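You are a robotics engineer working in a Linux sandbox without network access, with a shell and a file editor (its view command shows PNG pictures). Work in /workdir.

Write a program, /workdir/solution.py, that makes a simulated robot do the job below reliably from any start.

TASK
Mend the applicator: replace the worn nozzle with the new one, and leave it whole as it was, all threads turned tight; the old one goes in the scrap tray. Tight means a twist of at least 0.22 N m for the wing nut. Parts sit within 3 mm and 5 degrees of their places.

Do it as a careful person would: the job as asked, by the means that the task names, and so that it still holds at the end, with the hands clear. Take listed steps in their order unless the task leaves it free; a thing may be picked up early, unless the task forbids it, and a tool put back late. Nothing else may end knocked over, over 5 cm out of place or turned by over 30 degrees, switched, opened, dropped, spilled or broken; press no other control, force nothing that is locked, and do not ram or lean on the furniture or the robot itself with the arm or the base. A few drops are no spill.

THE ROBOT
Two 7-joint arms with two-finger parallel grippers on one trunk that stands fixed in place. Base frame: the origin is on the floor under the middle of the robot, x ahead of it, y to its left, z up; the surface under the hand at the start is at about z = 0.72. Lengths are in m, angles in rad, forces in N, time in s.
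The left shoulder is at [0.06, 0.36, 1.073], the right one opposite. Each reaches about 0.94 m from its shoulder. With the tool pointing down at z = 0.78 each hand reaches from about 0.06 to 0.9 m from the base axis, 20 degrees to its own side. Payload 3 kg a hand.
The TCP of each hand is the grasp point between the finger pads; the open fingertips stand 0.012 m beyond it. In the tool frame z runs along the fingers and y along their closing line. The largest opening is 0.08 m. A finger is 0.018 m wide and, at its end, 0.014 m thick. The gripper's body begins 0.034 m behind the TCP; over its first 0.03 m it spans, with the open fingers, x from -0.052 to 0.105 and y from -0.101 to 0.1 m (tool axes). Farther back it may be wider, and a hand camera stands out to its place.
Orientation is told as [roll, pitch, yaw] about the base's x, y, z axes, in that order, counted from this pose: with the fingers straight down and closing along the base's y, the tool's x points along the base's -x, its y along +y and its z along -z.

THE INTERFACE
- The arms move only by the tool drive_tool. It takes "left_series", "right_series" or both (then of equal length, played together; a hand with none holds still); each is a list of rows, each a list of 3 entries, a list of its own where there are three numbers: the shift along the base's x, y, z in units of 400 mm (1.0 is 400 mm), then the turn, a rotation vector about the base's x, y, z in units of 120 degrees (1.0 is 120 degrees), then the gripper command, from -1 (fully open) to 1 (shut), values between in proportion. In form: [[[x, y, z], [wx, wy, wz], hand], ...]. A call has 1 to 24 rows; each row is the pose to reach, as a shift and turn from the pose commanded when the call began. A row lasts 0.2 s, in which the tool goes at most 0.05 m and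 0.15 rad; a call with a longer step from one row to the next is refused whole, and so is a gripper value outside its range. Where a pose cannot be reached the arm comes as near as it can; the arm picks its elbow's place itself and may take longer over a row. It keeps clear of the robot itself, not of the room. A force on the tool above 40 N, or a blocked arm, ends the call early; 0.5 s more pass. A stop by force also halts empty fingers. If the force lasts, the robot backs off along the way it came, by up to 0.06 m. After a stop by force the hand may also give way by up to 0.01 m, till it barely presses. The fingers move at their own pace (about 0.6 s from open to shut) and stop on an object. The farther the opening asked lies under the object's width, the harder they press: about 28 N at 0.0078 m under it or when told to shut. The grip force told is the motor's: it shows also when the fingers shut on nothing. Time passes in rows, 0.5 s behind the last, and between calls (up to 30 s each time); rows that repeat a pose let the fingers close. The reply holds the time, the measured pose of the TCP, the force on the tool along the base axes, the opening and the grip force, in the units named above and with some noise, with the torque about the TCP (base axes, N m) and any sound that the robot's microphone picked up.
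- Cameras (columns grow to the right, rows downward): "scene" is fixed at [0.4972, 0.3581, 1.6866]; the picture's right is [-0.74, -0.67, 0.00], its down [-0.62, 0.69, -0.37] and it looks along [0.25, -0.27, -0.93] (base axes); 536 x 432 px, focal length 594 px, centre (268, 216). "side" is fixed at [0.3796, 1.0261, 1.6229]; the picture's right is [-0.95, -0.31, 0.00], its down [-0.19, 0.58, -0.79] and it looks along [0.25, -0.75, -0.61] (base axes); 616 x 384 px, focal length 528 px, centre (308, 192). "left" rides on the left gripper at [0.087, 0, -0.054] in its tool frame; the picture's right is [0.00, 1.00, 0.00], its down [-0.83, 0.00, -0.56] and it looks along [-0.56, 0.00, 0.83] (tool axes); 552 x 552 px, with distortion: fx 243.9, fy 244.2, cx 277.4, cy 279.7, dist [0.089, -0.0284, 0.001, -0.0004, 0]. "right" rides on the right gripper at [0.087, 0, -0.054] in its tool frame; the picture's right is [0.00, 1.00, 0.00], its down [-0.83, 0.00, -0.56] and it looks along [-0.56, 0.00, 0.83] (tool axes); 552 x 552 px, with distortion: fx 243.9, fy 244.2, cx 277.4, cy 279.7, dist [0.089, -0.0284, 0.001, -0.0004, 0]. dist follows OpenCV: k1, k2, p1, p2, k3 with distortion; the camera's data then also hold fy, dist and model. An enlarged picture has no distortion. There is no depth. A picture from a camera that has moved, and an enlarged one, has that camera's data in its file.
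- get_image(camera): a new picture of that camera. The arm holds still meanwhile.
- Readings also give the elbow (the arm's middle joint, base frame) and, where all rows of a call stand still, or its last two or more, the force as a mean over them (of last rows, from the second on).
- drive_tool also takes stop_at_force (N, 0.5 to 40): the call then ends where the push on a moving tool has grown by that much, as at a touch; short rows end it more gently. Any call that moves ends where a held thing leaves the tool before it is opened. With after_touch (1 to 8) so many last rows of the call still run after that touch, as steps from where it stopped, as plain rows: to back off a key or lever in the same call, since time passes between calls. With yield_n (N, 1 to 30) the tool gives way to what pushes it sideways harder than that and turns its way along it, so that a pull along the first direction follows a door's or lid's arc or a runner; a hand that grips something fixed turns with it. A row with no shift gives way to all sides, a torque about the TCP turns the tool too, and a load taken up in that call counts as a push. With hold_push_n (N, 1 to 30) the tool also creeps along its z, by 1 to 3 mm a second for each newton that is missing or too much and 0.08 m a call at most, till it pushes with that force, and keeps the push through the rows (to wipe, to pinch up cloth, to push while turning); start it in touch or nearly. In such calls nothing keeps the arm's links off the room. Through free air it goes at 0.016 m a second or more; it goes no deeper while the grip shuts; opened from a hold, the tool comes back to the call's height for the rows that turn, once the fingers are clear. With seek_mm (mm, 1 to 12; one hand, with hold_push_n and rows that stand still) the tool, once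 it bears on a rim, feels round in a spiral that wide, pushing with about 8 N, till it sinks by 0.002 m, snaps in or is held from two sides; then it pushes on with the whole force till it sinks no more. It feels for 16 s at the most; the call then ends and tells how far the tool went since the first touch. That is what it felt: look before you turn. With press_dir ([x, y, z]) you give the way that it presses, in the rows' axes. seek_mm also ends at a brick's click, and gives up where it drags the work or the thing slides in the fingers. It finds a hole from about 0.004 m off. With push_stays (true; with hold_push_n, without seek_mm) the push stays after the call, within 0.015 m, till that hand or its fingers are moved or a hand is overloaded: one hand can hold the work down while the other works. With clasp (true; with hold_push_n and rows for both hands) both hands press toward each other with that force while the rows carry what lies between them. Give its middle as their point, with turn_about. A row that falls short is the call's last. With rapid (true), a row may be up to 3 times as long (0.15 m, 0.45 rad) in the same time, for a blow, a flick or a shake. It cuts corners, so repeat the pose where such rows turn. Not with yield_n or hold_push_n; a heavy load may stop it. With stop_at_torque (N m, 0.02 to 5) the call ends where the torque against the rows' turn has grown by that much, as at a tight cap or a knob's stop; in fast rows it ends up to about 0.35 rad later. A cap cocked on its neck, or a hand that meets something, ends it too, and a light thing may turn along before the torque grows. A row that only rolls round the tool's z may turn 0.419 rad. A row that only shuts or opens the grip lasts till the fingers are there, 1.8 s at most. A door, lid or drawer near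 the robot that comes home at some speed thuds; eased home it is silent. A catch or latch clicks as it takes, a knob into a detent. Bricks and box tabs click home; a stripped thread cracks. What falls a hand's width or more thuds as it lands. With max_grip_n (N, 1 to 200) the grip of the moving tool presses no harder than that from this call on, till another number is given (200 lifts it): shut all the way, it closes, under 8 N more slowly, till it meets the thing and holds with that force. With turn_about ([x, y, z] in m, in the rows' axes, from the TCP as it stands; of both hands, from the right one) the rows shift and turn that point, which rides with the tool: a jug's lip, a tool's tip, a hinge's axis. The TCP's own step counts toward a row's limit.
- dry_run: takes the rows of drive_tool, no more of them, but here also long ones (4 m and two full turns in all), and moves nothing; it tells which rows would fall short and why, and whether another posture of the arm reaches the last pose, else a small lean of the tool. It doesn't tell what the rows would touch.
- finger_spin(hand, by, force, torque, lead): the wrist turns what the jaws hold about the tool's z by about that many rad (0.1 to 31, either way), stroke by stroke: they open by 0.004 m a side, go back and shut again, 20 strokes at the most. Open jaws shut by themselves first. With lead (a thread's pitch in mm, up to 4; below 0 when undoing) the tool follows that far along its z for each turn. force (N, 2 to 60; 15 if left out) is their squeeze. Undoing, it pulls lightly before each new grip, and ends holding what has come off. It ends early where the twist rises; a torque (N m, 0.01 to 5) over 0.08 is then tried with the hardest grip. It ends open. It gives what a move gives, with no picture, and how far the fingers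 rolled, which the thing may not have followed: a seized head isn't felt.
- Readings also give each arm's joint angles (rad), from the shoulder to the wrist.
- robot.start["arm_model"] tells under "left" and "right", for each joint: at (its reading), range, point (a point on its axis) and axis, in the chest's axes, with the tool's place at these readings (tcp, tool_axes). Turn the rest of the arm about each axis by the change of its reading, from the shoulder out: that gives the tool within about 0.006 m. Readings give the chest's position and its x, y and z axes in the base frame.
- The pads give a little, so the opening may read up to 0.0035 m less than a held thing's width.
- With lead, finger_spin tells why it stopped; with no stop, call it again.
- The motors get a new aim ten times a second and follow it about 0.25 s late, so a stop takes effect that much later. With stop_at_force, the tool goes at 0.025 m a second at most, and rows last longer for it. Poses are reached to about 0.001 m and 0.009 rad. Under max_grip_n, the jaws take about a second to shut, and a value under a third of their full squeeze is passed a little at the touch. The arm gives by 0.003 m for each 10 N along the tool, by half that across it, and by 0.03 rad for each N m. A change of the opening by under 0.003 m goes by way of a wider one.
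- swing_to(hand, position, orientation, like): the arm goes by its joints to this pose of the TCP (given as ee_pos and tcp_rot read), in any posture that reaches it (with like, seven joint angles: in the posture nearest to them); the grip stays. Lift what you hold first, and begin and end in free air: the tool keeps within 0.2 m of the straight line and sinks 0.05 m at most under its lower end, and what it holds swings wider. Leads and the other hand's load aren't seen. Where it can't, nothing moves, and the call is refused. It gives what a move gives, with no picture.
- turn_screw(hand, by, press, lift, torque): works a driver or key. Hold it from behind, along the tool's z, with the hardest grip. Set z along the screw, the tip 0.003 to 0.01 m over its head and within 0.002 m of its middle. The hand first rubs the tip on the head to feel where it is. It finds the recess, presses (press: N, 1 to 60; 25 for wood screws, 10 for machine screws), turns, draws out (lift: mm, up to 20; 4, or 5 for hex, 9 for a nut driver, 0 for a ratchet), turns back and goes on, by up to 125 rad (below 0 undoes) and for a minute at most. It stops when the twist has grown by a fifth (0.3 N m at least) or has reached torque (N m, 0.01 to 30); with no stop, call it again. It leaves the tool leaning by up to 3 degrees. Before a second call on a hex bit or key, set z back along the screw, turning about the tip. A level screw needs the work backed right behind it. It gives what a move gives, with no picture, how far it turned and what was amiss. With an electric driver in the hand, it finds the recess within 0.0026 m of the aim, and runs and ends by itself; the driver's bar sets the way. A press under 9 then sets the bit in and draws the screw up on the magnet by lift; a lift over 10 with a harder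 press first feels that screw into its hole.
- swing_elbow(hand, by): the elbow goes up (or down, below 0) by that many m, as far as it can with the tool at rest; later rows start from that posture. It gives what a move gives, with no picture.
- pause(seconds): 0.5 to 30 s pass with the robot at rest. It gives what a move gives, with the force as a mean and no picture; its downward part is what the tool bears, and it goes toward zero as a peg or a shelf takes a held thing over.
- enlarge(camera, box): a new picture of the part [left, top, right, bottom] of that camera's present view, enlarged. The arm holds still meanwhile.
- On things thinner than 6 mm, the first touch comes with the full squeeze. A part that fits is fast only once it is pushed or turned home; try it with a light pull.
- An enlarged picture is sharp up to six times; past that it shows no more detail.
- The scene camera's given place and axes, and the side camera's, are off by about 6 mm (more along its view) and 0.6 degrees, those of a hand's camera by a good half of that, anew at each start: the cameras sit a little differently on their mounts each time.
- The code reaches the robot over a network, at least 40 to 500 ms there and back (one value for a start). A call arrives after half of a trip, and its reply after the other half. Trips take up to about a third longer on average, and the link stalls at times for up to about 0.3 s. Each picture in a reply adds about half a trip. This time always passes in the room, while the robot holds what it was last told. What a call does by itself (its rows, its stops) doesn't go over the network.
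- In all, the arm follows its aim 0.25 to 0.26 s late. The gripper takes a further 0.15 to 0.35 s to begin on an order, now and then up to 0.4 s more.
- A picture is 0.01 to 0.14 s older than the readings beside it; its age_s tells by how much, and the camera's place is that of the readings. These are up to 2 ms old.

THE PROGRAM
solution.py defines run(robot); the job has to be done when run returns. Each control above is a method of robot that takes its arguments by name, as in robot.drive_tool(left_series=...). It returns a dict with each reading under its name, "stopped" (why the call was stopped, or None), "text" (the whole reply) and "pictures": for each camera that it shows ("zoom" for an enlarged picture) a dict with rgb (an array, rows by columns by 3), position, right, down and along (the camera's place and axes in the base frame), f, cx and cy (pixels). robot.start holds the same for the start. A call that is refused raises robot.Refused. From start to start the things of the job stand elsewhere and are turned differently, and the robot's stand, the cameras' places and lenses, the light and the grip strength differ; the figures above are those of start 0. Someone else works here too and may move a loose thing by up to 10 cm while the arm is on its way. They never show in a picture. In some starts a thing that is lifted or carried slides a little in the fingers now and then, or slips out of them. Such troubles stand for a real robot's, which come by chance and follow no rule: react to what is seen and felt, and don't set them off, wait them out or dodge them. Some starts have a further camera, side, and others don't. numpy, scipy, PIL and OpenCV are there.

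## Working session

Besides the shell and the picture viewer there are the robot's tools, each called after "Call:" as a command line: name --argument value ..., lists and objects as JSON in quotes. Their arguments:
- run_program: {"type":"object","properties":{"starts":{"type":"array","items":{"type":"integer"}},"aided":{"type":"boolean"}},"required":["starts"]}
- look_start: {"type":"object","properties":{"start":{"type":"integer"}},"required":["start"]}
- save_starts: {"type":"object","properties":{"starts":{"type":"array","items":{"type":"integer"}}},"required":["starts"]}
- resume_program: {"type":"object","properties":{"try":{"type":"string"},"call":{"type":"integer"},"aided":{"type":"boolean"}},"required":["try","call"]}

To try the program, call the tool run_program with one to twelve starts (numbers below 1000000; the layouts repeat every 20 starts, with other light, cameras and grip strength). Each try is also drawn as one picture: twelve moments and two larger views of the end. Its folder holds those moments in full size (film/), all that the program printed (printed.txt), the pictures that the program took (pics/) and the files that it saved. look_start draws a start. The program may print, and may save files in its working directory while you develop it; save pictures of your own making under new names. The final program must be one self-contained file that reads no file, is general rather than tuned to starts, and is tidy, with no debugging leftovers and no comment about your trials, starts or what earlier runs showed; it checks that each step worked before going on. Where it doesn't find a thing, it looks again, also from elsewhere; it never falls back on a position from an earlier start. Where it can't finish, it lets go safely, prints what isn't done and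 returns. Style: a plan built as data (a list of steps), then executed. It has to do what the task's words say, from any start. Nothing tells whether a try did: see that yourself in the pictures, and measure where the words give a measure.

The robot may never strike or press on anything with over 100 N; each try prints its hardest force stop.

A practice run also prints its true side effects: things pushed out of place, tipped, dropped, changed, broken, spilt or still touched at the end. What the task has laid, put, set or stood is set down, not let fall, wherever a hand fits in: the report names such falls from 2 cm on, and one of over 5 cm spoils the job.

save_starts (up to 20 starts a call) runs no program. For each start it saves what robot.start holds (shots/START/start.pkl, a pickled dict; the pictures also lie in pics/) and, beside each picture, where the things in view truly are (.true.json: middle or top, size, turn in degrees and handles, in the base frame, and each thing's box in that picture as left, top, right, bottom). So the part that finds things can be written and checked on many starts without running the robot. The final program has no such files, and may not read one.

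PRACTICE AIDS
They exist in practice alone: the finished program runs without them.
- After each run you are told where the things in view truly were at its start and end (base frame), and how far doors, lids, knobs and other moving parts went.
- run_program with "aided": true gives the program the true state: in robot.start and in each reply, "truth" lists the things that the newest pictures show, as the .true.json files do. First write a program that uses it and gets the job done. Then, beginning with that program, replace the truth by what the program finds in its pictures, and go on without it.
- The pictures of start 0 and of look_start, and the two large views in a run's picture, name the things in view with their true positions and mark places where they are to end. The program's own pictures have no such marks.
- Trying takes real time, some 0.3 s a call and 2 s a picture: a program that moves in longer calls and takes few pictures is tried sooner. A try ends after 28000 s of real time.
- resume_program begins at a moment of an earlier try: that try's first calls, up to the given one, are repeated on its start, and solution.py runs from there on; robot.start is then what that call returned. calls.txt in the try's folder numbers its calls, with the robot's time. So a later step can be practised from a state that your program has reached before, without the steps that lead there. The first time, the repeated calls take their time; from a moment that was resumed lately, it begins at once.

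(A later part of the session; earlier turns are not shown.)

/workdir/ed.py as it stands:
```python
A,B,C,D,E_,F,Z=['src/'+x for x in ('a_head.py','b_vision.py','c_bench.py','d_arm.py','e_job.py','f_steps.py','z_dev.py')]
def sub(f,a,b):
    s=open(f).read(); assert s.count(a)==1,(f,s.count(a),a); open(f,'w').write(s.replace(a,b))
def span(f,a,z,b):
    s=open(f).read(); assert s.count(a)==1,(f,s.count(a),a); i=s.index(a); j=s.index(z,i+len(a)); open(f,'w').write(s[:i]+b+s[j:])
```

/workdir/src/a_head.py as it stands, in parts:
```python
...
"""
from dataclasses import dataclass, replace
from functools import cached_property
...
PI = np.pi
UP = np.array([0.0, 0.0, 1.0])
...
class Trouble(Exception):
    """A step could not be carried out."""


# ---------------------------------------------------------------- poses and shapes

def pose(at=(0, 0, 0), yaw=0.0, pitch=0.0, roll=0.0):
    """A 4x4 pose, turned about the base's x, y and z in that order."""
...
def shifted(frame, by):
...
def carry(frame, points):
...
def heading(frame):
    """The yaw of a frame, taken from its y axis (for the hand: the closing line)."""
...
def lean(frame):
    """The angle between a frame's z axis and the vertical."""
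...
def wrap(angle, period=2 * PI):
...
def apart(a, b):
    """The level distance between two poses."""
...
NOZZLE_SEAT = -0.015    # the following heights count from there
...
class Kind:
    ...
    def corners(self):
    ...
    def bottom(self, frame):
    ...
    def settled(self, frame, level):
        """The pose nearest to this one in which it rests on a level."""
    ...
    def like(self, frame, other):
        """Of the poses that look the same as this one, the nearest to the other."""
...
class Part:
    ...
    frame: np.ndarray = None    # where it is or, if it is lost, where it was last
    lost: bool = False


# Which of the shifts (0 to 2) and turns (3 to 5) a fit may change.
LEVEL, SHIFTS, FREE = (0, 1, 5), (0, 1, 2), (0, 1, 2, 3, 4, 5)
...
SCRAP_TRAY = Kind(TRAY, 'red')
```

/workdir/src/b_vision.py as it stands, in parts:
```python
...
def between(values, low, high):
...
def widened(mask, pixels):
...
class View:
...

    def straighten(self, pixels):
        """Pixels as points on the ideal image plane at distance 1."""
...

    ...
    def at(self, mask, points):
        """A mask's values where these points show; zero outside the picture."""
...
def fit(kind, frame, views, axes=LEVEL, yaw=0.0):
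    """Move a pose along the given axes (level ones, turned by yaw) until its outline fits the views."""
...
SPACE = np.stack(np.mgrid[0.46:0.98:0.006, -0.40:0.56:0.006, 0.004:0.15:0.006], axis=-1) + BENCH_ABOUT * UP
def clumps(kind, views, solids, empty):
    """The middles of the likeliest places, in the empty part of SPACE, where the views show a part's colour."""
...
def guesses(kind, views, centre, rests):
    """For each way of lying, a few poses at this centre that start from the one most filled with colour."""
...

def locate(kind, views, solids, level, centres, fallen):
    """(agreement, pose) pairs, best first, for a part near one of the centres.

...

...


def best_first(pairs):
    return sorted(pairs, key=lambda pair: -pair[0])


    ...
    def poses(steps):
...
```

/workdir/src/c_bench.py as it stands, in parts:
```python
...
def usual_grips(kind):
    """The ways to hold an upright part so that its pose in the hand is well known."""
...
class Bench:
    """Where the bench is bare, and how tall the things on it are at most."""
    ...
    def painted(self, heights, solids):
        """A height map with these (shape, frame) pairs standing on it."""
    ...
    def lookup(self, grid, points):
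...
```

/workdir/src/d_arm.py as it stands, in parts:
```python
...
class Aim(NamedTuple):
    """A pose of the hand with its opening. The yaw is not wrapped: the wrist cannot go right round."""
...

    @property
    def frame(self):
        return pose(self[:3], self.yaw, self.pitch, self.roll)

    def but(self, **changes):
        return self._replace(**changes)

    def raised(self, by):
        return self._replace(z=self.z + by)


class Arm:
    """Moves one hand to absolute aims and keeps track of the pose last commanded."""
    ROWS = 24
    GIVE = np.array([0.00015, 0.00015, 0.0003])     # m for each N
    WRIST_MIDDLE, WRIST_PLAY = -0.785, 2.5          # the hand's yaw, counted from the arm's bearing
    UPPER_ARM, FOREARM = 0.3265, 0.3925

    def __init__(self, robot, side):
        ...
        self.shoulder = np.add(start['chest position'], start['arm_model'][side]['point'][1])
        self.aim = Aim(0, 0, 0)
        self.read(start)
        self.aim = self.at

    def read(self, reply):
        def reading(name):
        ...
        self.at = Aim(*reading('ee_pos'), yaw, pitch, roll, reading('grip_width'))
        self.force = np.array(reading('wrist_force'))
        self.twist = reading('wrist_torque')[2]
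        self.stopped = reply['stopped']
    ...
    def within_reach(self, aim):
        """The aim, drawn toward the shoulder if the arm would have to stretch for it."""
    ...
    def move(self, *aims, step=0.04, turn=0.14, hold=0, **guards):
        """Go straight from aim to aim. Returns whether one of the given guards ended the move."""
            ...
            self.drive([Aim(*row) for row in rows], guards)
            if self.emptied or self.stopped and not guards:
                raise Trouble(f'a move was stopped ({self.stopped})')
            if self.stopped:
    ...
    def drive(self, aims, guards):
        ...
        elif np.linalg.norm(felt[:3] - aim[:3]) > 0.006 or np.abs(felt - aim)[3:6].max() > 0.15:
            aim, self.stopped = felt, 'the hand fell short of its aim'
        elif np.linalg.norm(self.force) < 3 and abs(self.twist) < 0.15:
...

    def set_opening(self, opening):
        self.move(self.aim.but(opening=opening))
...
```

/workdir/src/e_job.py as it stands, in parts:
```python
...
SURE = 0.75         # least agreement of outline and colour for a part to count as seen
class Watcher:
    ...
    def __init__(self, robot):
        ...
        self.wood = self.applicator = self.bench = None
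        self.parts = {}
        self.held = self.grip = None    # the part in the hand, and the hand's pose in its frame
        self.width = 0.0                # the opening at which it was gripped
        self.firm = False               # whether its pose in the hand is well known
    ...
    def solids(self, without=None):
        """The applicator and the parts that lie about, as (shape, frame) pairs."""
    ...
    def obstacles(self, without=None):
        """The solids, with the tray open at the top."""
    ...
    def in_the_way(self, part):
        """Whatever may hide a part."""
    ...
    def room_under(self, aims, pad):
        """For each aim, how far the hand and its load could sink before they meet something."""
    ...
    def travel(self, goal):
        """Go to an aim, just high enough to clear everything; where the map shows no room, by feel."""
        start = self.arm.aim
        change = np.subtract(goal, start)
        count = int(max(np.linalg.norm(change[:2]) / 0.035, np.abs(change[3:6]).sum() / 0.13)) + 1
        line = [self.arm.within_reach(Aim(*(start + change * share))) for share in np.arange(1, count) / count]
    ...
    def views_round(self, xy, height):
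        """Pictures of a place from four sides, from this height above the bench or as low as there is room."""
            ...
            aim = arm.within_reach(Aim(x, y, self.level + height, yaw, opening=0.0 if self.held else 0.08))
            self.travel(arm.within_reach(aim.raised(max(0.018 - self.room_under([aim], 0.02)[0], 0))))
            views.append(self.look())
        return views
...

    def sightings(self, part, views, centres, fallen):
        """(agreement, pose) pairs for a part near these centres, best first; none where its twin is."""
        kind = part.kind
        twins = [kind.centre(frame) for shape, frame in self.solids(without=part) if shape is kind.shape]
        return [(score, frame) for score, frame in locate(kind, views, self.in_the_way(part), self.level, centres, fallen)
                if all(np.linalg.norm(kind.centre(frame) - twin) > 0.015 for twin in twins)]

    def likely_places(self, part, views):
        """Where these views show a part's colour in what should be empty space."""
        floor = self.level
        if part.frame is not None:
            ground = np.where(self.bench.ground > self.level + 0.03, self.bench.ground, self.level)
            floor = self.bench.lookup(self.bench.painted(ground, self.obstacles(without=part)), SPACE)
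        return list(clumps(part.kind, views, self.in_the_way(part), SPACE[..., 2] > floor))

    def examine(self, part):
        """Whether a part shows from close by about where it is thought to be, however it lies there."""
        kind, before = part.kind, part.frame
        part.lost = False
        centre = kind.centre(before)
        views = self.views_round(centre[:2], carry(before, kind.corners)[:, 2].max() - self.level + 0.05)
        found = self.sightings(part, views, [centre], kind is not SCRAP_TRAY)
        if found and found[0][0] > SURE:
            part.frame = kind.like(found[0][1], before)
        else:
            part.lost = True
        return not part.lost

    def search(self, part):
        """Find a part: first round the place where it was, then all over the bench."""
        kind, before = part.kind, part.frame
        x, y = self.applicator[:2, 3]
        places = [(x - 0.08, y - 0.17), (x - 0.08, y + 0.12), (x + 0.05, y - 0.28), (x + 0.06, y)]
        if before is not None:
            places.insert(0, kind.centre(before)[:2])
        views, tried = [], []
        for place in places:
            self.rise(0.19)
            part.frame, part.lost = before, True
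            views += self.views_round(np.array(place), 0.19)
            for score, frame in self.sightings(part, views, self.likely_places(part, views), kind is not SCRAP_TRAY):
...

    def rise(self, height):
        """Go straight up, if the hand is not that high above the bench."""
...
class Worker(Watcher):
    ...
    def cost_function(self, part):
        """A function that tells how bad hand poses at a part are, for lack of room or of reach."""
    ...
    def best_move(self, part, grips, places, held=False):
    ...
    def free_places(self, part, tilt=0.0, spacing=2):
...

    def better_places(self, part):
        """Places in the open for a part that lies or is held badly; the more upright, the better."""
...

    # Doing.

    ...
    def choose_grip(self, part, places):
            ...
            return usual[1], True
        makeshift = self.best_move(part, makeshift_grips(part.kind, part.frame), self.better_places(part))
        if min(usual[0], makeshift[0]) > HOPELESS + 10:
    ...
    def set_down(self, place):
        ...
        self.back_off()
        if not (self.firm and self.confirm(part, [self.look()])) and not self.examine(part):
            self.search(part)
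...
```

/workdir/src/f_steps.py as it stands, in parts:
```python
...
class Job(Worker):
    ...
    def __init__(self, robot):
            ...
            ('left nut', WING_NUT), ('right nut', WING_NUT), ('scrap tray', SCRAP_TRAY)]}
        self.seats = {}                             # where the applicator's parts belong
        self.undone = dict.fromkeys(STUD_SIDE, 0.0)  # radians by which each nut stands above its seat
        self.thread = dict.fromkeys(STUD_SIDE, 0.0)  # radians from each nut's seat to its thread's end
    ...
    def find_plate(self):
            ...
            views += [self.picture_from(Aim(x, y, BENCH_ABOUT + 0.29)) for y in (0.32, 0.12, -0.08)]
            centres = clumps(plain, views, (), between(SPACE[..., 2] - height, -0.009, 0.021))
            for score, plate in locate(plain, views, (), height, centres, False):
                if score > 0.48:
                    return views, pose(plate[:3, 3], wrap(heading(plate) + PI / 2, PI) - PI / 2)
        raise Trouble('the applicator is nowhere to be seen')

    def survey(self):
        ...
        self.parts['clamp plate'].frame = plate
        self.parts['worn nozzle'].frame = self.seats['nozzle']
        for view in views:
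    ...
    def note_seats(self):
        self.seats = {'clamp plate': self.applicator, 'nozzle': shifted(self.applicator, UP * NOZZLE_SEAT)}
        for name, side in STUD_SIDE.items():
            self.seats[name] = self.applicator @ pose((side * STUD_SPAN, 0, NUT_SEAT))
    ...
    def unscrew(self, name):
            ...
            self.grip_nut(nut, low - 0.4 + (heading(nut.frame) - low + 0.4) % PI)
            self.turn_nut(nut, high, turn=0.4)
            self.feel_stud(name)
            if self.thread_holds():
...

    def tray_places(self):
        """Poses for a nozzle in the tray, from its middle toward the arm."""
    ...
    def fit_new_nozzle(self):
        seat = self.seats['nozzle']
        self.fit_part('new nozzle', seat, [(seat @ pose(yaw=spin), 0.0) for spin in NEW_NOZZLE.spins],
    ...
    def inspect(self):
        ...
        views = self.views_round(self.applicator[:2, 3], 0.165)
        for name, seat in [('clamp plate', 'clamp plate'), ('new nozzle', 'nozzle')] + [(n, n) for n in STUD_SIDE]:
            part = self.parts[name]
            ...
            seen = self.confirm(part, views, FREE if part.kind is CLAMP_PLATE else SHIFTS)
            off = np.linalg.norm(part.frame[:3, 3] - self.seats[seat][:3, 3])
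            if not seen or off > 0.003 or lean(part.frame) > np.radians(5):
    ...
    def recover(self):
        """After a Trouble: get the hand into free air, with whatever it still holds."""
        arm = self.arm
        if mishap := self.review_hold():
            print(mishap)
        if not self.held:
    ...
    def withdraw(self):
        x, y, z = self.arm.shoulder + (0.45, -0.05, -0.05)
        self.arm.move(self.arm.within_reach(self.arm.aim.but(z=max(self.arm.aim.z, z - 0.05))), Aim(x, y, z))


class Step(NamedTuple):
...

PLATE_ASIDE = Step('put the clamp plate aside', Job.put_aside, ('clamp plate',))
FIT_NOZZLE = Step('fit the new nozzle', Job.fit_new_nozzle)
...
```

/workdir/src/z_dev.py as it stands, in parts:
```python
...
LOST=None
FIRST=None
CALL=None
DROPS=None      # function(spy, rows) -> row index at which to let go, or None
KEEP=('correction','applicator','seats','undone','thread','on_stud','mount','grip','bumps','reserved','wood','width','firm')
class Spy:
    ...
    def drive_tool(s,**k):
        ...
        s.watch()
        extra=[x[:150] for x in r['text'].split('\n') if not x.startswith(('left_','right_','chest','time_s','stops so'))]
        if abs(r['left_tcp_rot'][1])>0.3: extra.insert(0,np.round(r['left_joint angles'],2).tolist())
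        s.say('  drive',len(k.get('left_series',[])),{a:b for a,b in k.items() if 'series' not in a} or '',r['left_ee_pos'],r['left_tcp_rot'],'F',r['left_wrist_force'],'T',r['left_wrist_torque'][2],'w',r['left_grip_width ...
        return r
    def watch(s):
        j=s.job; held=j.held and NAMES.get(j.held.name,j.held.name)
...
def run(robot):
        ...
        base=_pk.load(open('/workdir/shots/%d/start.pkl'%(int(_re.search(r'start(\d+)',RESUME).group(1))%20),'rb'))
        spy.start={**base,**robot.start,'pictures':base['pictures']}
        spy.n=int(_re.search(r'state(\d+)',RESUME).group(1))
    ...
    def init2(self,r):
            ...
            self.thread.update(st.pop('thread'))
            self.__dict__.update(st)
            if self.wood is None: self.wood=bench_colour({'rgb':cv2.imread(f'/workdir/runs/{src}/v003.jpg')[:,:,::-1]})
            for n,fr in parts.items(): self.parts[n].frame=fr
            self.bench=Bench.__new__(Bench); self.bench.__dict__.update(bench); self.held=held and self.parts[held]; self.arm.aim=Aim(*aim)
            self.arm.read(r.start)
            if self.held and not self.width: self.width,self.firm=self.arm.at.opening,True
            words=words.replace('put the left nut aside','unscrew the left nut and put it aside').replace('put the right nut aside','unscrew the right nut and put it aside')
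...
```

```bash
cd /workdir && sed -n 36,62p runs/022_start17/log.txt | sed 's/"left joints allow[^"]*",\?//' | cut -c1-260; grep "^3[0-4]\b\|^ *3[0-4][ :.]" runs/022_start17/calls.txt | cut -c1-900
```

```text
[26 49s] ===== unscrew the left nut and put it aside
[27 66s]   drive 13  [0.7145, 0.1272, 0.9233] [-0.003, -0.005, -0.185] F [0.7, -0.4, -0.8] T -0.02 w 0.0566 []
[28 70s]   drive 13  [0.7348, 0.2552, 0.845] [0.005, -0.002, -1.567] F [0.2, -0.5, -0.1] T 0.02 w 0.034 []
[28 70s] check_hold     
[29 70s] picture
[29 70s] see_wings  left nut at [0.7351 0.2555 0.8128] yaw 90.0 lean 0.0 | err [ 0.1 -0.5 -0.1] true yaw -90.0 tilt 0   
[30 72s]   drive 1  [0.7348, 0.2554, 0.845] [0.005, -0.002, -1.567] F [0.5, -0.2, -0.5] T -0.03 w 0.034 []
[31 74s]   drive 6 {'stop_at_force': 5} [0.7355, 0.2561, 0.819] [0.0, 0.004, -1.573] F [-0.6, -0.4, -0.4] T -0.02 w 0.034 []
[31 74s] check_hold     
[32 76s]   drive 1  [0.7352, 0.256, 0.8189] [0.0, 0.002, -1.573] F [-1.0, 0.2, 0.2] T -0.03 w 0.0176 []
[33 77s]   drive 8  [0.7351, 0.2564, 0.8189] [-0.003, 0.002, -1.455] F [-0.9, 0.0, 0.2] T 0.04 w 0.0175 [ 'stopped in row 2 (left hand): the force on the tool passed its limit at 40 N (the readings are from after the stop); the commanded pose is now the mea']
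[33 77s] turn_nut TROUBLE a move was stopped (stopped in row 2 (left hand): the force on the tool passed its limit at 40 N (the readings are from after the stop); the commanded pose is now the measured one)
[34 79s]   drive 1  [0.7351, 0.2564, 0.8189] [-0.003, 0.002, -1.455] F [0.1, -0.2, 0.6] T -0.01 w 0.0342 []
[35 82s]   drive 9 {'stop_at_force': 15} [0.7351, 0.2562, 0.859] [-0.003, 0.002, -1.455] F [0.2, -0.9, -0.1] T -0.01 w 0.0342 []
[35 82s] check_hold     
[36 84s]   drive 5  [0.7343, 0.2554, 0.8453] [-0.004, 0.002, -1.567] F [-0.2, -0.2, -0.8] T 0.0 w 0.0342 []
[36 84s] check_hold     
[37 84s] picture
[37 84s] see_wings  left nut at [0.7351 0.2555 0.8128] yaw 90.0 lean 0.0 | err [ 0.1 -0.5 -0.1] true yaw -90.0 tilt 0   
[38 86s]   drive 1  [0.7353, 0.2557, 0.8454] [-0.004, 0.002, -1.566] F [-0.6, -0.3, 0.4] T -0.02 w 0.0342 []
[39 88s]   drive 6 {'stop_at_force': 5} [0.7349, 0.255, 0.8192] [0.0, -0.007, -1.574] F [0.5, -0.3, -0.4] T 0.01 w 0.0342 []
[39 88s] check_hold     
[40 89s]   drive 1  [0.7351, 0.2549, 0.8194] [0.009, -0.001, -1.574] F [0.9, -1.1, -0.4] T -0.02 w 0.0175 []
[41 92s]   drive 8  [0.7353, 0.2568, 0.82] [0.0, -0.005, 1.55] F [-0.5, 2.6, 1.4] T 0.04 w 0.0161 []
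[41 92s] turn_nut False left nut at [0.7351 0.2555 0.8135] yaw 88.6 lean 0.0 | err [ 0.1 -0.5  0.5] true yaw 67.0 tilt 0   [0.7351 0.2555]
[42 94s]   drive 3  [0.7353, 0.2568, 0.82] [0.0, -0.005, 1.55] F [3.6, 2.0, -5.4] T 0.04 w 0.0163 []
[43 99s]   drive 13  [0.7351, 0.2547, 0.8197] [0.004, 0.004, -1.597] F [2.2, 0.0, 0.1] T 0.0 w 0.0159 []
30 72.3 s drive_tool
31 74.4 s drive_tool
32 76.0 s drive_tool
33 77.3 s drive_tool
34 78.9 s drive_tool
```

```bash
cd /workdir && grep -v "check_hold\|picture$" runs/022_start7/log.txt | sed 's/"left joints allow a turn about the tool.s z of: \([^"]*\)",\?/\1/' | cut -c1-330 | tail -34 | head -24; echo; grep "sightings\|INJECT\|TROUBLE\|examine" runs/022_start17/log.txt | cut -c1-250 | head -14
```

```text
[219 622s]   drive 12  [0.5059, 0.1139, 0.9103] [0.002, -0.002, 2.955] F [0.5, 0.4, 0.0] T -0.02 w 0.0795 [[1.571, -4.712]]
[221 626s]   drive 16  [0.4806, 0.1549, 0.9101] [0.0, 0.0, -1.88] F [0.4, -0.2, 0.6] T 0.03 w 0.0795 [[2.967, -2.618]]
[223 630s]   drive 16  [0.4371, 0.1355, 0.9102] [0.0, 0.003, -0.428] F [-0.5, 0.6, -0.3] T 0.01 w 0.0795 [[4.538, -1.745]]
[225 634s]   drive 16  [0.4511, 0.0898, 0.9106] [0.0, 0.003, 1.019] F [0.8, 0.7, 0.1] T -0.02 w 0.0795 [[6.109, -0.349]]
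[226 634s] sightings left nut 11.4s [(0.48, [0.499, -0.076, 0.736], 90), (0.46, [0.504, -0.075, 0.725], 90), (0.46, [0.504, 0.278, 0.716], 58), (0.46, [0.507, 0.283, 0.717], 90), (0.45, [0.504, 0.275, 0.715], 90)]
[227 648s]   drive 9  [0.4759, -0.0009, 0.8736] [0.002, 0.005, 0.876] F [0.5, -0.8, 0.1] T -0.01 w 0.0795 ['left hand out of reach, approached as far as the arm can: row 5 (row 5: joint 1, 7 at its end (1 is at the shoulder); short by 0.012 m and 0.017 rad)', [5.934, 0.0]]
[227 648s] examine TROUBLE a move was stopped (the hand fell short of its aim)
[227 648s] search TROUBLE a move was stopped (the hand fell short of its aim)
[227 648s] take TROUBLE a move was stopped (the hand fell short of its aim)
[228 649s]   drive 1  [0.4762, -0.0006, 0.8738] [-0.002, 0.005, 0.878] F [-0.9, 0.2, -0.3] T 0.0 w 0.0795 [[5.934, 0.0]]
[229 651s]   drive 9 {'stop_at_force': 15} [0.477, -0.001, 0.9136] [-0.002, 0.005, 0.878] F [-0.4, -0.1, -0.9] T -0.02 w 0.0795 [[5.934, 0.0]]
[229 651s] best_move left nut 1.7s cost 22.5 w 0.027 [ 0.496 -0.07   0.737] [-86.0, -34.0, 0.0] -> [0.589 0.042 0.741] [-135.0, 43.0, 0.0] tilt 13
[230 658s]   drive 14  [0.4864, -0.0375, 0.8559] [0.002, -0.304, -0.363] F [0.9, -0.1, 0.0] T 0.0 w 0.0649 [[2.76, -0.86, -1.99, 2.16, -1.46, 0.8, 1.34], [4.887, -0.698]]
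[231 661s]   drive 13  [0.4965, -0.0701, 0.7922] [-0.004, -0.594, -1.499] F [-0.1, 0.5, -0.1] T 0.0 w 0.0519 [[2.68, -1.31, -2.07, 2.04, -1.53, 0.42, -0.02], [3.491, -2.094]]
[232 661s] confirm False left nut at [ 0.4986 -0.076   0.7362] yaw -85.9 lean 90.0 | err [-236.4 -170.   -76.8] true yaw -90.0 tilt 0 agree 0.52  
[233 663s]   drive 3  [0.4969, -0.0707, 0.9101] [-0.004, -0.592, -1.497] F [-1.0, 0.3, 0.0] T 0.01 w 0.0519 [[2.55, -1.18, -1.83, 2.14, -1.31, 0.56, -0.08], [3.491, -2.793]]
[234 667s]   drive 13  [0.5147, -0.0811, 0.9099] [0.002, -0.285, -2.59] F [-0.3, -0.9, 0.3] T 0.02 w 0.0668 [[2.443, -3.491]]
[235 669s]   drive 12  [0.523, -0.0834, 0.9099] [0.003, -0.168, -2.986] F [1.0, -0.1, -0.3] T -0.01 w 0.0729 ['left hand out of reach, approached as far as the arm can: row 5 (row 5: joint 1 at its end (1 is at the shoulder); short by 0.003 m and 0.105 rad)', [1.92, -3.665]]
[235 669s] search TROUBLE a move was stopped (the hand fell short of its aim)
[235 669s] take TROUBLE a move was stopped (the hand fell short of its aim)
[236 670s]   drive 1  [0.523, -0.0834, 0.9099] [0.003, -0.168, -2.986] F [-0.9, -0.3, -0.2] T 0.02 w 0.0802 [[1.92, -3.665]]
[237 673s]   drive 9 {'stop_at_force': 15} [0.523, -0.0831, 0.9502] [0.003, -0.168, -2.986] F [0.4, 0.7, 0.6] T 0.0 w 0.0802 [[1.92, -3.665]]
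[238 674s]   drive 10  [0.5238, -0.0834, 0.9503] [0.004, -0.168, -2.997] F [0.2, 0.6, -0.6] T 0.01 w 0.0802 ['left hand out of reach, approached as far as the arm can: row 3 (row 3: joint 1 at its end (1 is at the shoulder); short by 0.002 m and 0.087 rad)', [1.92, -3.665]]
[238 674s] search TROUBLE a move was stopped (the hand fell short of its aim)

[26 49s] sightings new nozzle 3.1s [(0.95, [0.611, 0.075, 0.751], 0), (0.24, [0.862, 0.484, 0.751], 0), (0.17, [0.852, 0.461, 0.751], 0)]
[26 49s] sightings scrap tray 1.7s [(0.94, [0.714, -0.158, 0.735], 0), (0.89, [0.718, -0.164, 0.735], 0), (0.87, [0.712, -0.163, 0.735], 0)]
[33 77s] turn_nut TROUBLE a move was stopped (stopped in row 2 (left hand): the force on the tool passed its limit at 40 N (the readings are from after the stop); the commanded pose is now the measured one)
[131 352s] INJECT DROP right nut 1 13
[133 361s] check_hold TROUBLE the right nut slipped out of the fingers
[144 386s] sightings right nut 7.8s [(0.46, [0.503, 0.034, 0.717], 90), (0.46, [0.506, -0.174, 0.731], 90), (0.45, [0.503, -0.175, 0.72], 90), (0.45, [0.504, 0.021, 0.716], 90), (0.45, [0.505, 0.022, 0.717], 127)]
[152 412s] sightings right nut 11.6s [(0.51, [0.5, 0.04, 0.718], 90), (0.51, [0.5, 0.036, 0.718], 90), (0.49, [0.502, 0.039, 0.715], 64), (0.49, [0.502, 0.035, 0.715], 63), (0.48, [0.505, 0.036, 0.718], 90)]
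[152 412s] examine False right nut at [0.5034 0.0337 0.717 ] yaw -111.6 lean 90.0 | err [-117.6 -226.3  -16. ] true yaw -22.0 tilt 0   
[161 444s] sightings right nut 9.3s [(0.51, [0.501, -0.172, 0.718], 90), (0.48, [0.503, -0.164, 0.723], 90), (0.48, [0.504, -0.173, 0.725], 135), (0.48, [0.503, -0.18, 0.721], 61), (0.48, [0.504, -0.168, 0.722], 60)]
[161 444s] examine False right nut at [ 0.5063 -0.1744  0.731 ] yaw 49.1 lean 90.0 | err [-228.7 -318.4  -89. ] true yaw 81.0 tilt 0   
[170 474s] sightings right nut 8.4s [(0.51, [0.5, -0.036, 0.718], 90), (0.48, [0.503, -0.036, 0.724], 134), (0.47, [0.507, -0.037, 0.713], 0), (0.46, [0.505, -0.038, 0.722], 44), (0.43, [0.506, -0.034, 0.725], 33)]
[170 474s] examine False right nut at [ 0.5086 -0.0354  0.7328] yaw -90.0 lean 0.0 | err [-226.4 -179.4  -87.1] true yaw 81.0 tilt 0   
[179 501s] sightings right nut 7.6s [(0.45, [0.497, -0.024, 0.733], 0), (0.37, [0.51, -0.022, 0.732], 90), (0.34, [0.513, -0.022, 0.733], 180), (0.33, [0.513, -0.024, 0.733], 180), (0.33, [0.513, -0.024, 0.733], 180)]
[179 501s] examine False right nut at [ 0.4996 -0.0221  0.7714] yaw 50.7 lean 90.0 | err [-235.4 -166.1  -48.6] true yaw 81.0 tilt 0   
```

```bash
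cd /workdir && cat > e2.py <<'EOF'
exec(open('ed.py').read())
span(E_,'    def sightings(self','    def rise(self','''    def sightings(self, part, views, centres, fallen):
        """(agreement, pose) pairs for a part near these centres, best first; none off the bench or on its twin."""
        kind, found = part.kind, []
        for centre in centres:
            nearest = sorted(views, key=lambda view: view.distance(centre))[:5 if fallen else 8]
            found += locate(kind, nearest, self.in_the_way(part), self.level, centre, fallen)
        twins = [kind.centre(frame) for shape, frame in self.solids(without=part) if shape is kind.shape]
        return best_first((score, frame) for score, frame in found
                          if all(np.linalg.norm(kind.centre(frame) - twin) > 0.015 for twin in twins)
                          and not (self.bench and self.bench.lookup(self.bench.off, kind.centre(frame))))

    def likely_places(self, part, views):
        """Where these views show a part's colour in what should be empty space, close above a footing."""
        bench, heights, size = self.bench, SPACE[..., 2], np.ptp(part.kind.corners[:, 1:], axis=0).max()
        empty = between(heights, self.level, self.level + size)
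        if part.frame is not None:
            ground = np.where(bench.ground > self.level + 0.03, bench.ground, self.level)
            ground = bench.painted(ground, self.obstacles(without=part))
            ceiling = ndimage.maximum_filter(ground, 9) + size
            empty = (between(heights, bench.lookup(ground, SPACE), bench.lookup(ceiling, SPACE))
                     & ~bench.lookup(widened(bench.off, 1), SPACE))
        return clumps(part.kind, views, self.in_the_way(part), empty)

    def examine(self, part, frame):
        """Whether a part shows from close by about at this pose, however it lies there; if so, its pose is renewed."""
        kind, centre = part.kind, part.kind.centre(frame)
        views = self.views_round(centre[:2], carry(frame, kind.corners)[:, 2].max() - self.level + 0.05)
        found = self.sightings(part, views, [centre], kind is not SCRAP_TRAY)
        part.lost = not found or found[0][0] < SURE
        if not part.lost:
            part.frame = found[0][1] if part.frame is None else kind.like(found[0][1], part.frame)
        return not part.lost

    def search(self, part):
        """Find a part: first round the place where it was, then all over the bench."""
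        kind = part.kind
        x, y = self.applicator[:2, 3]
        places = [(x - 0.06, y), (x - 0.08, y - 0.18), (x + 0.05, y - 0.28), (x - 0.08, y + 0.13), (x + 0.08, y - 0.08)]
        if part.frame is not None:
            places.insert(0, kind.centre(part.frame)[:2])
        part.lost, views, tried = True, [], []
        for place in places:
            self.rise(0.19)
            views += self.views_round(np.array(place), 0.19)
            hunches = []
            for centre in self.likely_places(part, views):
                if all(np.linalg.norm(centre - other) > 0.015 for other in tried):
                    hunches += self.sightings(part, views, [centre], kind is not SCRAP_TRAY)[:1]
                if hunches and hunches[-1][0] > SURE:
                    break
            for score, frame in best_first(hunches)[:2]:
                if score > 0.5 and all(np.linalg.norm(kind.centre(frame) - other) > 0.015 for other in tried):
                    tried.append(kind.centre(frame))
                    self.rise(0.19)
                    if self.examine(part, frame):
                        return
        raise Trouble(f'the {part.name} is nowhere to be seen')

''')
sub(E_,'not self.examine(part):','not self.examine(part, part.frame):')
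sub(B,'''    def straighten(self, pixels):''','''    def distance(self, point):
        """How far a point is from the camera; a metre more if it is out of sight."""
        return np.linalg.norm(point - self.camera[:3, 3]) + 1 - self.at(~self.blind, [point])[0]

    def straighten(self, pixels):''')
span(B,'def locate(','def best_first','''def locate(kind, views, solids, level, centre, fallen):
    """(agreement, pose) pairs, best first, for a part near a centre.

    A part that has not fallen stands upright on the level; a fallen one may lie anyhow and on anything.
    """
    def scored(frames, doubt=0.0):
        return best_first((agreement(kind, frame, views, solids) - doubt, frame) for frame in frames)

    frames = guesses(kind, views, centre, kind.rests if fallen else (0.0,))
    if not fallen:
        return scored(fit(kind, frame, views) for _, frame in scored(kind.settled(f, level) for f in frames)[:2])
    loose = scored(fit(kind, frame, views, FREE) for _, frame in scored(frames))
    loose = scored((fit(kind, fit(kind, frame, views, FREE), views, FREE) for _, frame in loose[:4]), 0.035)
    return best_first(loose + scored(fit(kind, kind.settled(frame, level), views) for _, frame in loose) + scored(
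        (fit(kind, kind.settled(frame, kind.bottom(frame)), views, (0, 1, 2, 5)) for _, frame in loose), 0.02))


''')
sub(F,'''            centres = clumps(plain, views, (), between(SPACE[..., 2] - height, -0.009, 0.021))
            for score, plate in locate(plain, views, (), height, centres, False):
                if score > 0.48:
                    return views, pose(plate[:3, 3], wrap(heading(plate) + PI / 2, PI) - PI / 2)
''','''            centres = clumps(plain, views, (), between(SPACE[..., 2] - height, -0.009, 0.021))
            for score, plate in best_first(locate(plain, views, (), height, centre, False)[0] for centre in centres):
                if score > 0.48:
                    return views, pose(plate[:3, 3], wrap(heading(plate) + PI / 2, PI) - PI / 2)
''')
EOF
python e2.py && cat > t10.py <<'EOF'
# offline search: run first-picture-number part
exec(open('t9.py').read().split("if __name__")[0])
def job_at(run,d):
    j=job_of(run,d); R='runs/'+run
    fs=sorted(glob.glob(R+'/state*.pkl'),key=lambda f:int(re.search(r'state(\d+)',f).group(1)))
    b=next(x for x in (pickle.load(open(f,'rb'))[3] for f in fs) if x)
    j.bench=Bench.__new__(Bench); j.bench.__dict__.update(b)
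    for n in d.get('lost',[]): j.parts[n].lost=True
    return j
def pics(run,n0,k):
    ns=sorted(int(re.search(r'/v(\d+)',f).group(1)) for f in glob.glob(f'runs/{run}/v*.jpg'))
    return [vload(f'runs/{run}/v{n:03d}') for n in [n for n in ns if n<=n0][-k:]]
def tryit(run,n0,name,k=4):
    VD=pics(run,n0,k); views=[v for v,_ in VD]; d=VD[-1][1]; j=job_at(run,d); p=j.parts[name]
    print(run,n0,name,'truth',[(t['centre'],t['tilt']) for t in d['truth'] if t['name']==('wing nut' if 'nut' in name else name)])
    for c in j.likely_places(p,views):
        t0=time.time(); f=j.sightings(p,views,[c],True)
        print('   ',np.round(c,3),f'{time.time()-t0:.1f}s',[(round(s,2),np.round(p.kind.centre(fr),3).tolist(),round(np.degrees(lean(fr)))) for s,fr in f[:2]],flush=True)
if __name__=='__main__':
    a=sys.argv[1:]
    for i in range(0,len(a),3): tryit(a[i],int(a[i+1]),a[i+2])
EOF
for r in 022_start7 022_start18 022_start9 019_start1 020_start12; do grep "sightings" runs/$r/log.txt | grep -v "^\[26 " | head -3| cut -c1-90; echo; done
```

```text
[80 190s] sightings left nut 6.9s [(0.46, [0.506, 0.154, 0.729], 90), (0.46, [0.507, -0.03
[88 213s] sightings left nut 9.5s [(0.48, [0.505, 0.149, 0.72], 90), (0.48, [0.503, 0.148,
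[97 239s] sightings left nut 9.3s [(0.5, [0.501, -0.025, 0.719], 90), (0.5, [0.501, -0.025

[83 188s] sightings left nut 7.6s [(0.55, [0.484, 0.229, 0.874], 90), (0.53, [0.484, 0.272
[91 211s] sightings left nut 8.5s [(0.42, [0.497, 0.216, 0.731], 90), (0.38, [0.502, 0.246
[99 233s] sightings left nut 8.4s [(0.4, [0.501, 0.268, 0.729], 90), (0.4, [0.502, 0.284, 

[152 356s] sightings clamp plate 5.9s [(0.96, [0.613, 0.177, 0.726], 0), (0.94, [0.613, 0.
[160 378s] sightings clamp plate 2.7s [(0.96, [0.613, 0.177, 0.726], 0), (0.94, [0.613, 0.
[181 424s] sightings clamp plate 2.3s [(0.96, [0.61, 0.08, 0.726], 0), (0.94, [0.61, 0.08,

[160 373s] sightings worn nozzle 15.2s [(0.93, [0.721, -0.016, 0.756], 0), (0.93, [0.721, 
[168 404s] sightings worn nozzle 15.2s [(0.94, [0.721, -0.015, 0.755], 0), (0.94, [0.721, 

[83 224s] sightings left nut 12.4s [(0.87, [0.611, 0.25, 0.729], 90), (0.87, [0.611, 0.25,
[91 255s] sightings left nut 8.5s [(0.91, [0.611, 0.25, 0.729], 90), (0.91, [0.611, 0.25, 
[107 305s] sightings left nut 9.0s [(0.86, [0.611, 0.25, 0.729], 90), (0.86, [0.611, 0.25,
```

```bash
cd /workdir && (python t10.py 022_start7 80 "left nut" 022_start18 83 "left nut" 022_start17 144 "right nut" > /tmp/a.txt 2>&1 & python t10.py 022_start9 152 "clamp plate" 019_start1 160 "worn nozzle" 020_start12 83 "left nut" > /tmp/b.txt 2>&1; wait); cut -c1-200 /tmp/a.txt /tmp/b.txt
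```

```text
022_start7 80 left nut truth [([0.724, 0.195, 0.813], 0), ([0.735, 0.094, 0.813], 0)]
    [0.725 0.192 0.817] 6.6s [(np.float64(0.73), [0.727, 0.196, 0.813], 16), (np.float64(0.71), [0.725, 0.196, 0.813], 0)]
    [0.858 0.005 0.777] 6.4s [(np.float64(0.57), [0.845, -0.008, 0.783], 90), (np.float64(0.52), [0.841, -0.003, 0.78], 60)]
    [0.848 0.248 0.738] 6.1s [(np.float64(0.62), [0.802, 0.215, 0.771], 180), (np.float64(0.57), [0.793, 0.222, 0.772], 0)]
    [0.864 0.043 0.782] 5.6s [(np.float64(0.56), [0.884, 0.046, 0.77], 180), (np.float64(0.56), [0.875, 0.043, 0.776], 127)]
022_start18 83 left nut truth [([0.634, 0.258, 0.733], 0), ([0.735, 0.144, 0.813], 0)]
    [0.633 0.26  0.734] 5.1s [(np.float64(0.82), [0.633, 0.258, 0.733], 0), (np.float64(0.82), [0.633, 0.258, 0.733], 0)]
    [0.908 0.092 0.777] 6.1s [(np.float64(0.5), [0.879, 0.115, 0.796], 162), (np.float64(0.5), [0.88, 0.114, 0.794], 168)]
    [0.729 0.406 0.729] 7.8s [(np.float64(0.62), [0.73, 0.409, 0.721], 14), (np.float64(0.61), [0.729, 0.409, 0.721], 0)]
    [0.882 0.371 0.755] 6.5s [(np.float64(0.53), [0.845, 0.352, 0.779], 62), (np.float64(0.47), [0.85, 0.35, 0.779], 117)]
022_start17 144 right nut truth [([0.621, 0.26, 0.733], 0), ([0.735, 0.144, 0.82], 0)]
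    [0.942 0.087 0.78 ] 6.3s [(np.float64(0.51), [0.913, 0.077, 0.792], 72), (np.float64(0.51), [0.894, 0.075, 0.806], 90)]
    [0.961 0.113 0.777] 6.5s [(np.float64(0.47), [0.945, 0.101, 0.774], 180), (np.float64(0.46), [0.887, 0.069, 0.811], 130)]
    [0.921 0.066 0.787] 6.2s [(np.float64(0.44), [0.88, 0.063, 0.81], 0), (np.float64(0.43), [0.879, 0.063, 0.811], 7)]
    [0.698 0.147 0.756] 7.4s [(np.float64(0.22), [0.718, 0.141, 0.739], 90), (np.float64(0.21), [0.716, 0.138, 0.743], 90)]
022_start9 152 clamp plate truth []
    [0.612 0.172 0.741] 1.8s [(np.float64(0.96), [0.613, 0.177, 0.726], 0), (np.float64(0.94), [0.613, 0.177, 0.727], 0)]
    [0.945 0.083 0.812] 2.4s [(np.float64(0.36), [0.962, 0.042, 0.797], 18), (np.float64(0.27), [0.93, 0.041, 0.809], 9)]
019_start1 160 worn nozzle truth [([0.721, -0.015, 0.754], 0)]
    [ 0.721 -0.015  0.747] 9.0s [(np.float64(0.93), [0.721, -0.016, 0.756], 0), (np.float64(0.93), [0.721, -0.016, 0.756], 0)]
    [0.529 0.021 0.762] 8.5s []
    [ 0.525 -0.059  0.76 ] 8.5s []
    [0.53  0.086 0.76 ] 9.2s [(np.float64(0.61), [0.516, 0.09, 0.753], 37), (np.float64(0.6), [0.514, 0.092, 0.751], 48)]
020_start12 83 left nut truth [([0.611, 0.249, 0.729], 90), ([0.735, 0.144, 0.813], 0)]
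    [0.61  0.248 0.732] 7.2s [(np.float64(0.84), [0.61, 0.25, 0.729], 90), (np.float64(0.82), [0.61, 0.25, 0.73], 90)]
    [0.902 0.163 0.777] 7.3s [(np.float64(0.55), [0.857, 0.191, 0.811], 90), (np.float64(0.53), [0.859, 0.191, 0.809], 111)]
    [0.729 0.408 0.73 ] 7.6s [(np.float64(0.58), [0.731, 0.409, 0.723], 23), (np.float64(0.58), [0.73, 0.409, 0.723], 23)]
    [0.915 0.128 0.781] 8.0s [(np.float64(0.27), [0.904, 0.13, 0.799], 90), (np.float64(0.27), [0.911, 0.119, 0.792], 118)]
```

```bash
cd /workdir && cat > e2.py <<'EOF'
exec(open('ed.py').read())
# seats by part name
sub(F,'''        self.seats = {}                             # where the applicator's parts belong
''','')
sub(E_,'''        self.parts = {}
''','''        self.parts = {}
        self.seats = {}                 # where the applicator's parts belong
''')
sub(F,'''        self.seats = {'clamp plate': self.applicator, 'nozzle': shifted(self.applicator, UP * NOZZLE_SEAT)}
''','''        socket = shifted(self.applicator, UP * NOZZLE_SEAT)
        self.seats = {'clamp plate': self.applicator, 'worn nozzle': socket, 'new nozzle': socket}
''')
sub(F,"self.parts['worn nozzle'].frame = self.seats['nozzle']","self.parts['worn nozzle'].frame = self.seats['worn nozzle']")
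sub(F,"seat = self.seats['nozzle']","seat = self.seats['new nozzle']")
sub(F,"""for name, seat in [('clamp plate', 'clamp plate'), ('new nozzle', 'nozzle')] + [(n, n) for n in STUD_SIDE]:""","""for name in ('clamp plate', 'new nozzle', *STUD_SIDE):""")
sub(F,"self.seats[seat][:3, 3])","self.seats[name][:3, 3])")
sub(E_,'''            for centre in self.likely_places(part, views):
''','''            for centre in [*self.likely_places(part, views), *seat]:
''')
sub(E_,'''        part.lost, views, tried = True, [], []
''','''        seat = [kind.centre(self.seats[part.name]) + 0.004 * UP] if part.name in self.seats else []
        part.lost, views, tried = True, [], []
''')
# reach
sub(A,'''    """A step could not be carried out."""
''','''    """A step could not be carried out."""


class OutOfReach(Trouble):
    """The hand fell short of its aim without meeting anything."""
''')
sub(D,'''            if self.emptied or self.stopped and not guards:
''','''            if self.stopped == self.SHORT:
                raise OutOfReach(self.SHORT)
            if self.emptied or self.stopped and not guards:
''')
sub(D,"felt, 'the hand fell short of its aim'","felt, self.SHORT")
sub(D,'''    ROWS = 24
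''','''    ROWS = 24
    SHORT = 'the hand fell short of its aim'
''')
sub(D,'''        self.aim = self.at

    def read''','''        self.aim, self.first_joints = self.at, self.joints

    def read''')
sub(D,'''        self.force = np.array(reading('wrist_force'))
''','''        self.joints = np.array(reading('joint angles'))
        self.force = np.array(reading('wrist_force'))
''')
sub(D,'''    def set_opening(self''','''    @property
    def wound_up(self):
        """Whether the joints that turn the upper arm have drifted toward their ends."""
        return np.abs(self.joints - self.first_joints)[[0, 2]].max() > 2.0

    def unwind(self, aim):
        """Swing to an aim in free air, in a posture like the first."""
        try:
            reply = self.robot.swing_to(hand=self.side, position=list(aim[:3]), like=self.first_joints.tolist(),
                                        orientation=[aim.roll, aim.pitch, aim.yaw])
        except self.robot.Refused as reason:
            raise Trouble(f'a swing was refused ({reason})')
        self.aim = aim
        self.read(reply)
        self.aim = self.at.but(opening=aim.opening)

    def set_opening(self''')
sub(E_,'''            self.travel(arm.within_reach(aim.raised(max(0.018 - self.room_under([aim], 0.02)[0], 0))))
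''','''            with suppress(OutOfReach):
                self.travel(arm.within_reach(aim.raised(max(0.018 - self.room_under([aim], 0.02)[0], 0))))
''')
sub(A,'from dataclasses','from contextlib import suppress\nfrom dataclasses')
sub(E_,'''        start = self.arm.aim
        change = np.subtract(goal, start)
''','''        if self.arm.wound_up:
            self.rise(0.3)
            self.arm.unwind(self.arm.home.but(opening=self.arm.aim.opening))
        start = self.arm.aim
        change = np.subtract(goal, start)
''')
sub(D,'''        self.aim = Aim(0, 0, 0)
''','''        self.aim, self.home = Aim(0, 0, 0), Aim(*(self.shoulder + (0.45, -0.05, -0.05)))
''')
sub(F,'''        x, y, z = self.arm.shoulder + (0.45, -0.05, -0.05)
        self.arm.move(self.arm.within_reach(self.arm.aim.but(z=max(self.arm.aim.z, z - 0.05))), Aim(x, y, z))
''','''        arm = self.arm
        arm.move(arm.within_reach(arm.aim.but(z=max(arm.aim.z, arm.home.z - 0.05))), arm.home)
''')
# better places
span(E_,'    def better_places(','    # Doing.','''    def regrip_costs(self, part, frames):
        """How bad it would be to take a usual grip on a part that has settled from each of these poses."""
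        cost, grips = self.cost_function(part), usual_grips(part.kind)
        upright = np.array([pose((*frame[:2, 3], self.level), heading(frame)) for frame in frames])
        return np.min([cost(upright @ grip.frame, grip.opening, rough=True)
                       for grip in grips[::1 + len(grips) // 20]], axis=0)

    def better_places(self, part):
        """Places in the open for a part that lies or is held badly; the more upright, the better."""
        kind, places = part.kind, []
        for share in (0.0, 0.5, 1.0):
            frames, extra = zip(*self.free_places(part, share * kind.rights_from, 4))
            places += zip(frames, extra + self.regrip_costs(part, frames) + share)
        for rest in kind.rests[1:]:
            if rest < lean(part.frame) + 0.4:
                frames, extra = zip(*self.free_places(part, rest, 4))
                places += zip(frames, extra + self.righting_costs(part, np.array(frames)) + 4 + 1.5 * rest)
        return [(frame, extra + 5 * sum(apart(frame, other) < 0.025 and abs(lean(frame) - lean(other)) < 0.6
                                        for other in part.awkward)) for frame, extra in places]

''')
sub(E_,'''        makeshift = self.best_move(''','''        part.awkward.append(part.frame)
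        makeshift = self.best_move(''')
sub(A,'''    lost: bool = False
''','''    lost: bool = False
    awkward: list = field(default_factory=list)     # poses in which it could not be gripped as usual
''')
sub(A,'import dataclass, replace','import dataclass, field, replace')
# first stroke slow
sub(F,'''            self.turn_nut(nut, high, turn=0.4)
''','''            if self.undone[name] < 0.8:
                self.turn_nut(nut, min(self.arm.aim.yaw + 0.8, high), turn=0.07)
            self.turn_nut(nut, high, turn=0.4)
''')
sub(F,'''    def tray_places(self):''','''    def clear_plate(self):
        """Find the plate and, if it lies on or against the applicator, put it aside."""
        plate = self.parts['clamp plate']
        if plate.lost:
            self.search(plate)
        if self.held or plate.kind.centre(plate.frame)[2] > self.level + 0.015:
            self.put_aside(plate.name)

    def tray_places(self):''')
sub(F,"PLATE_ASIDE = Step('put the clamp plate aside', Job.put_aside, ('clamp plate',))","PLATE_ASIDE = Step('put the clamp plate aside', Job.clear_plate)")
# dev
sub(Z,"""if not x.startswith(('left_','right_','chest','time_s','stops so'))]
        if abs(r['left_tcp_rot'][1])>0.3: extra.insert(0,np.round(r['left_joint angles'],2).tolist())""","""if not x.startswith(('left_','right_','chest','time_s','stops so','left joints allow','right joints allow'))]
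        extra.insert(0,np.round(r['left_joint angles'],1).tolist())
        if s.n>MAXCALLS or _time.process_time()>MAXCPU: s.say('BUDGET'); raise RuntimeError('budget')""")
sub(Z,"FIRST=None\n","FIRST=None\nMAXCALLS=900\nMAXCPU=700\n")
sub(Z,"    def watch(s):","""    def swing_to(s,**k):
        s.n+=1; r=s.r.swing_to(**k); s.t=r['time_s']; s.say('  SWING',r['left_ee_pos'],r['left_tcp_rot'],np.round(r['left_joint angles'],1).tolist(),r['stopped']); return r
    def watch(s):""")
sub(Z,"            self.__dict__.update(st)\n","""            self.__dict__.update(st)
            if 'nozzle' in self.seats: self.seats['new nozzle']=self.seats['worn nozzle']=self.seats['nozzle']
""")
sub(Z,"spy.start={**base,**robot.start,'pictures':base['pictures']}","spy.start={**base,**robot.start,'pictures':base['pictures']}; globals()['BASE']=base")
sub(Z,"            self.arm.read(r.start)\n","""            self.arm.read(r.start); self.arm.first_joints=np.array(BASE['left_joint angles'])
""")
EOF
python e2.py; grep -n "mount" src/*.py | cut -c1-160; grep -n "INJECT" -A3 runs/022_start7/log.txt runs/022_start17/log.txt runs/022_start18/log.txt | cut -c1-170; ls runs/022_start17/state*
```

```text
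src/b_vision.py:69:    def __init__(self, picture, mount, correction, opening, wood):
src/b_vision.py:79:        self.hand, self.opening = self.told @ inv(mount), opening
src/e_job.py:14:        self.mount = inv(self.arm.at.frame) @ camera_frame(robot.start['pictures']['left'])
src/e_job.py:118:        view = View(picture, self.mount, self.correction, self.arm.at.opening, self.wood)
src/z_dev.py:17:KEEP=('correction','applicator','seats','undone','thread','on_stud','mount','grip','bumps','reserved','wood','width','firm')
src/z_dev.py:27:        _pk.dump(dict(pic=p,truth=s.truth,mount=j.mount,corr=j.correction,opening=j.arm.at.opening,app=j.applicator,parts={n:q.frame for n,q in 
runs/022_start7/log.txt:98:[68 165s] INJECT DROP left nut 3 18
runs/022_start7/log.txt-99-[69 171s]   drive 22  [0.6001, 0.0699, 0.8095] [0.0, -0.004, 0.785] F [-0.3, -0.5, 1.0] T 0.02 w 0.0 ["left joints allow a turn about the tool'
runs/022_start7/log.txt-100-[69 171s] check_hold TROUBLE the left nut slipped out of the fingers
runs/022_start7/log.txt-101-[70 172s]   drive 1  [0.6001, 0.07, 0.8095] [0.0, -0.004, 0.784] F [0.0, -0.2, 0.9] T -0.02 w 0.0341 ["left joints allow a turn about the tool
--
runs/022_start17/log.txt:194:[131 352s] INJECT DROP right nut 1 13
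runs/022_start17/log.txt-195-[132 357s]   drive 17  [0.6657, 0.041, 0.8096] [0.0, 0.005, -0.024] F [0.5, 0.1, 0.3] T -0.04 w 0.0 ["left joints allow a turn about the tool
runs/022_start17/log.txt-196-[133 361s]   drive 13  [0.5895, -0.0695, 0.7682] [-0.002, 0.002, -1.571] F [0.2, -0.2, 0.2] T 0.02 w 0.0 ["left joints allow a turn about the
runs/022_start17/log.txt-197-[133 361s] check_hold TROUBLE the right nut slipped out of the fingers
--
runs/022_start18/log.txt:102:[71 164s] INJECT DROP left nut 11 16
runs/022_start18/log.txt-103-[72 168s]   drive 20  [0.6193, 0.2592, 0.7711] [0.0, -0.002, 0.002] F [0.0, -0.7, 0.9] T 0.01 w 0.0 ["left joints allow a turn about the tool
runs/022_start18/log.txt-104-[72 168s] check_hold TROUBLE the left nut slipped out of the fingers
runs/022_start18/log.txt-105-[73 170s]   drive 1  [0.6193, 0.2592, 0.7711] [0.0, -0.002, 0.002] F [0.8, 0.2, 0.5] T 0.0 w 0.0341 ["left joints allow a turn about the tool
runs/022_start17/state001.pkl
runs/022_start17/state026.pkl
runs/022_start17/state087.pkl
runs/022_start17/state1213.pkl
runs/022_start17/state1215.pkl
runs/022_start17/state1217.pkl
```

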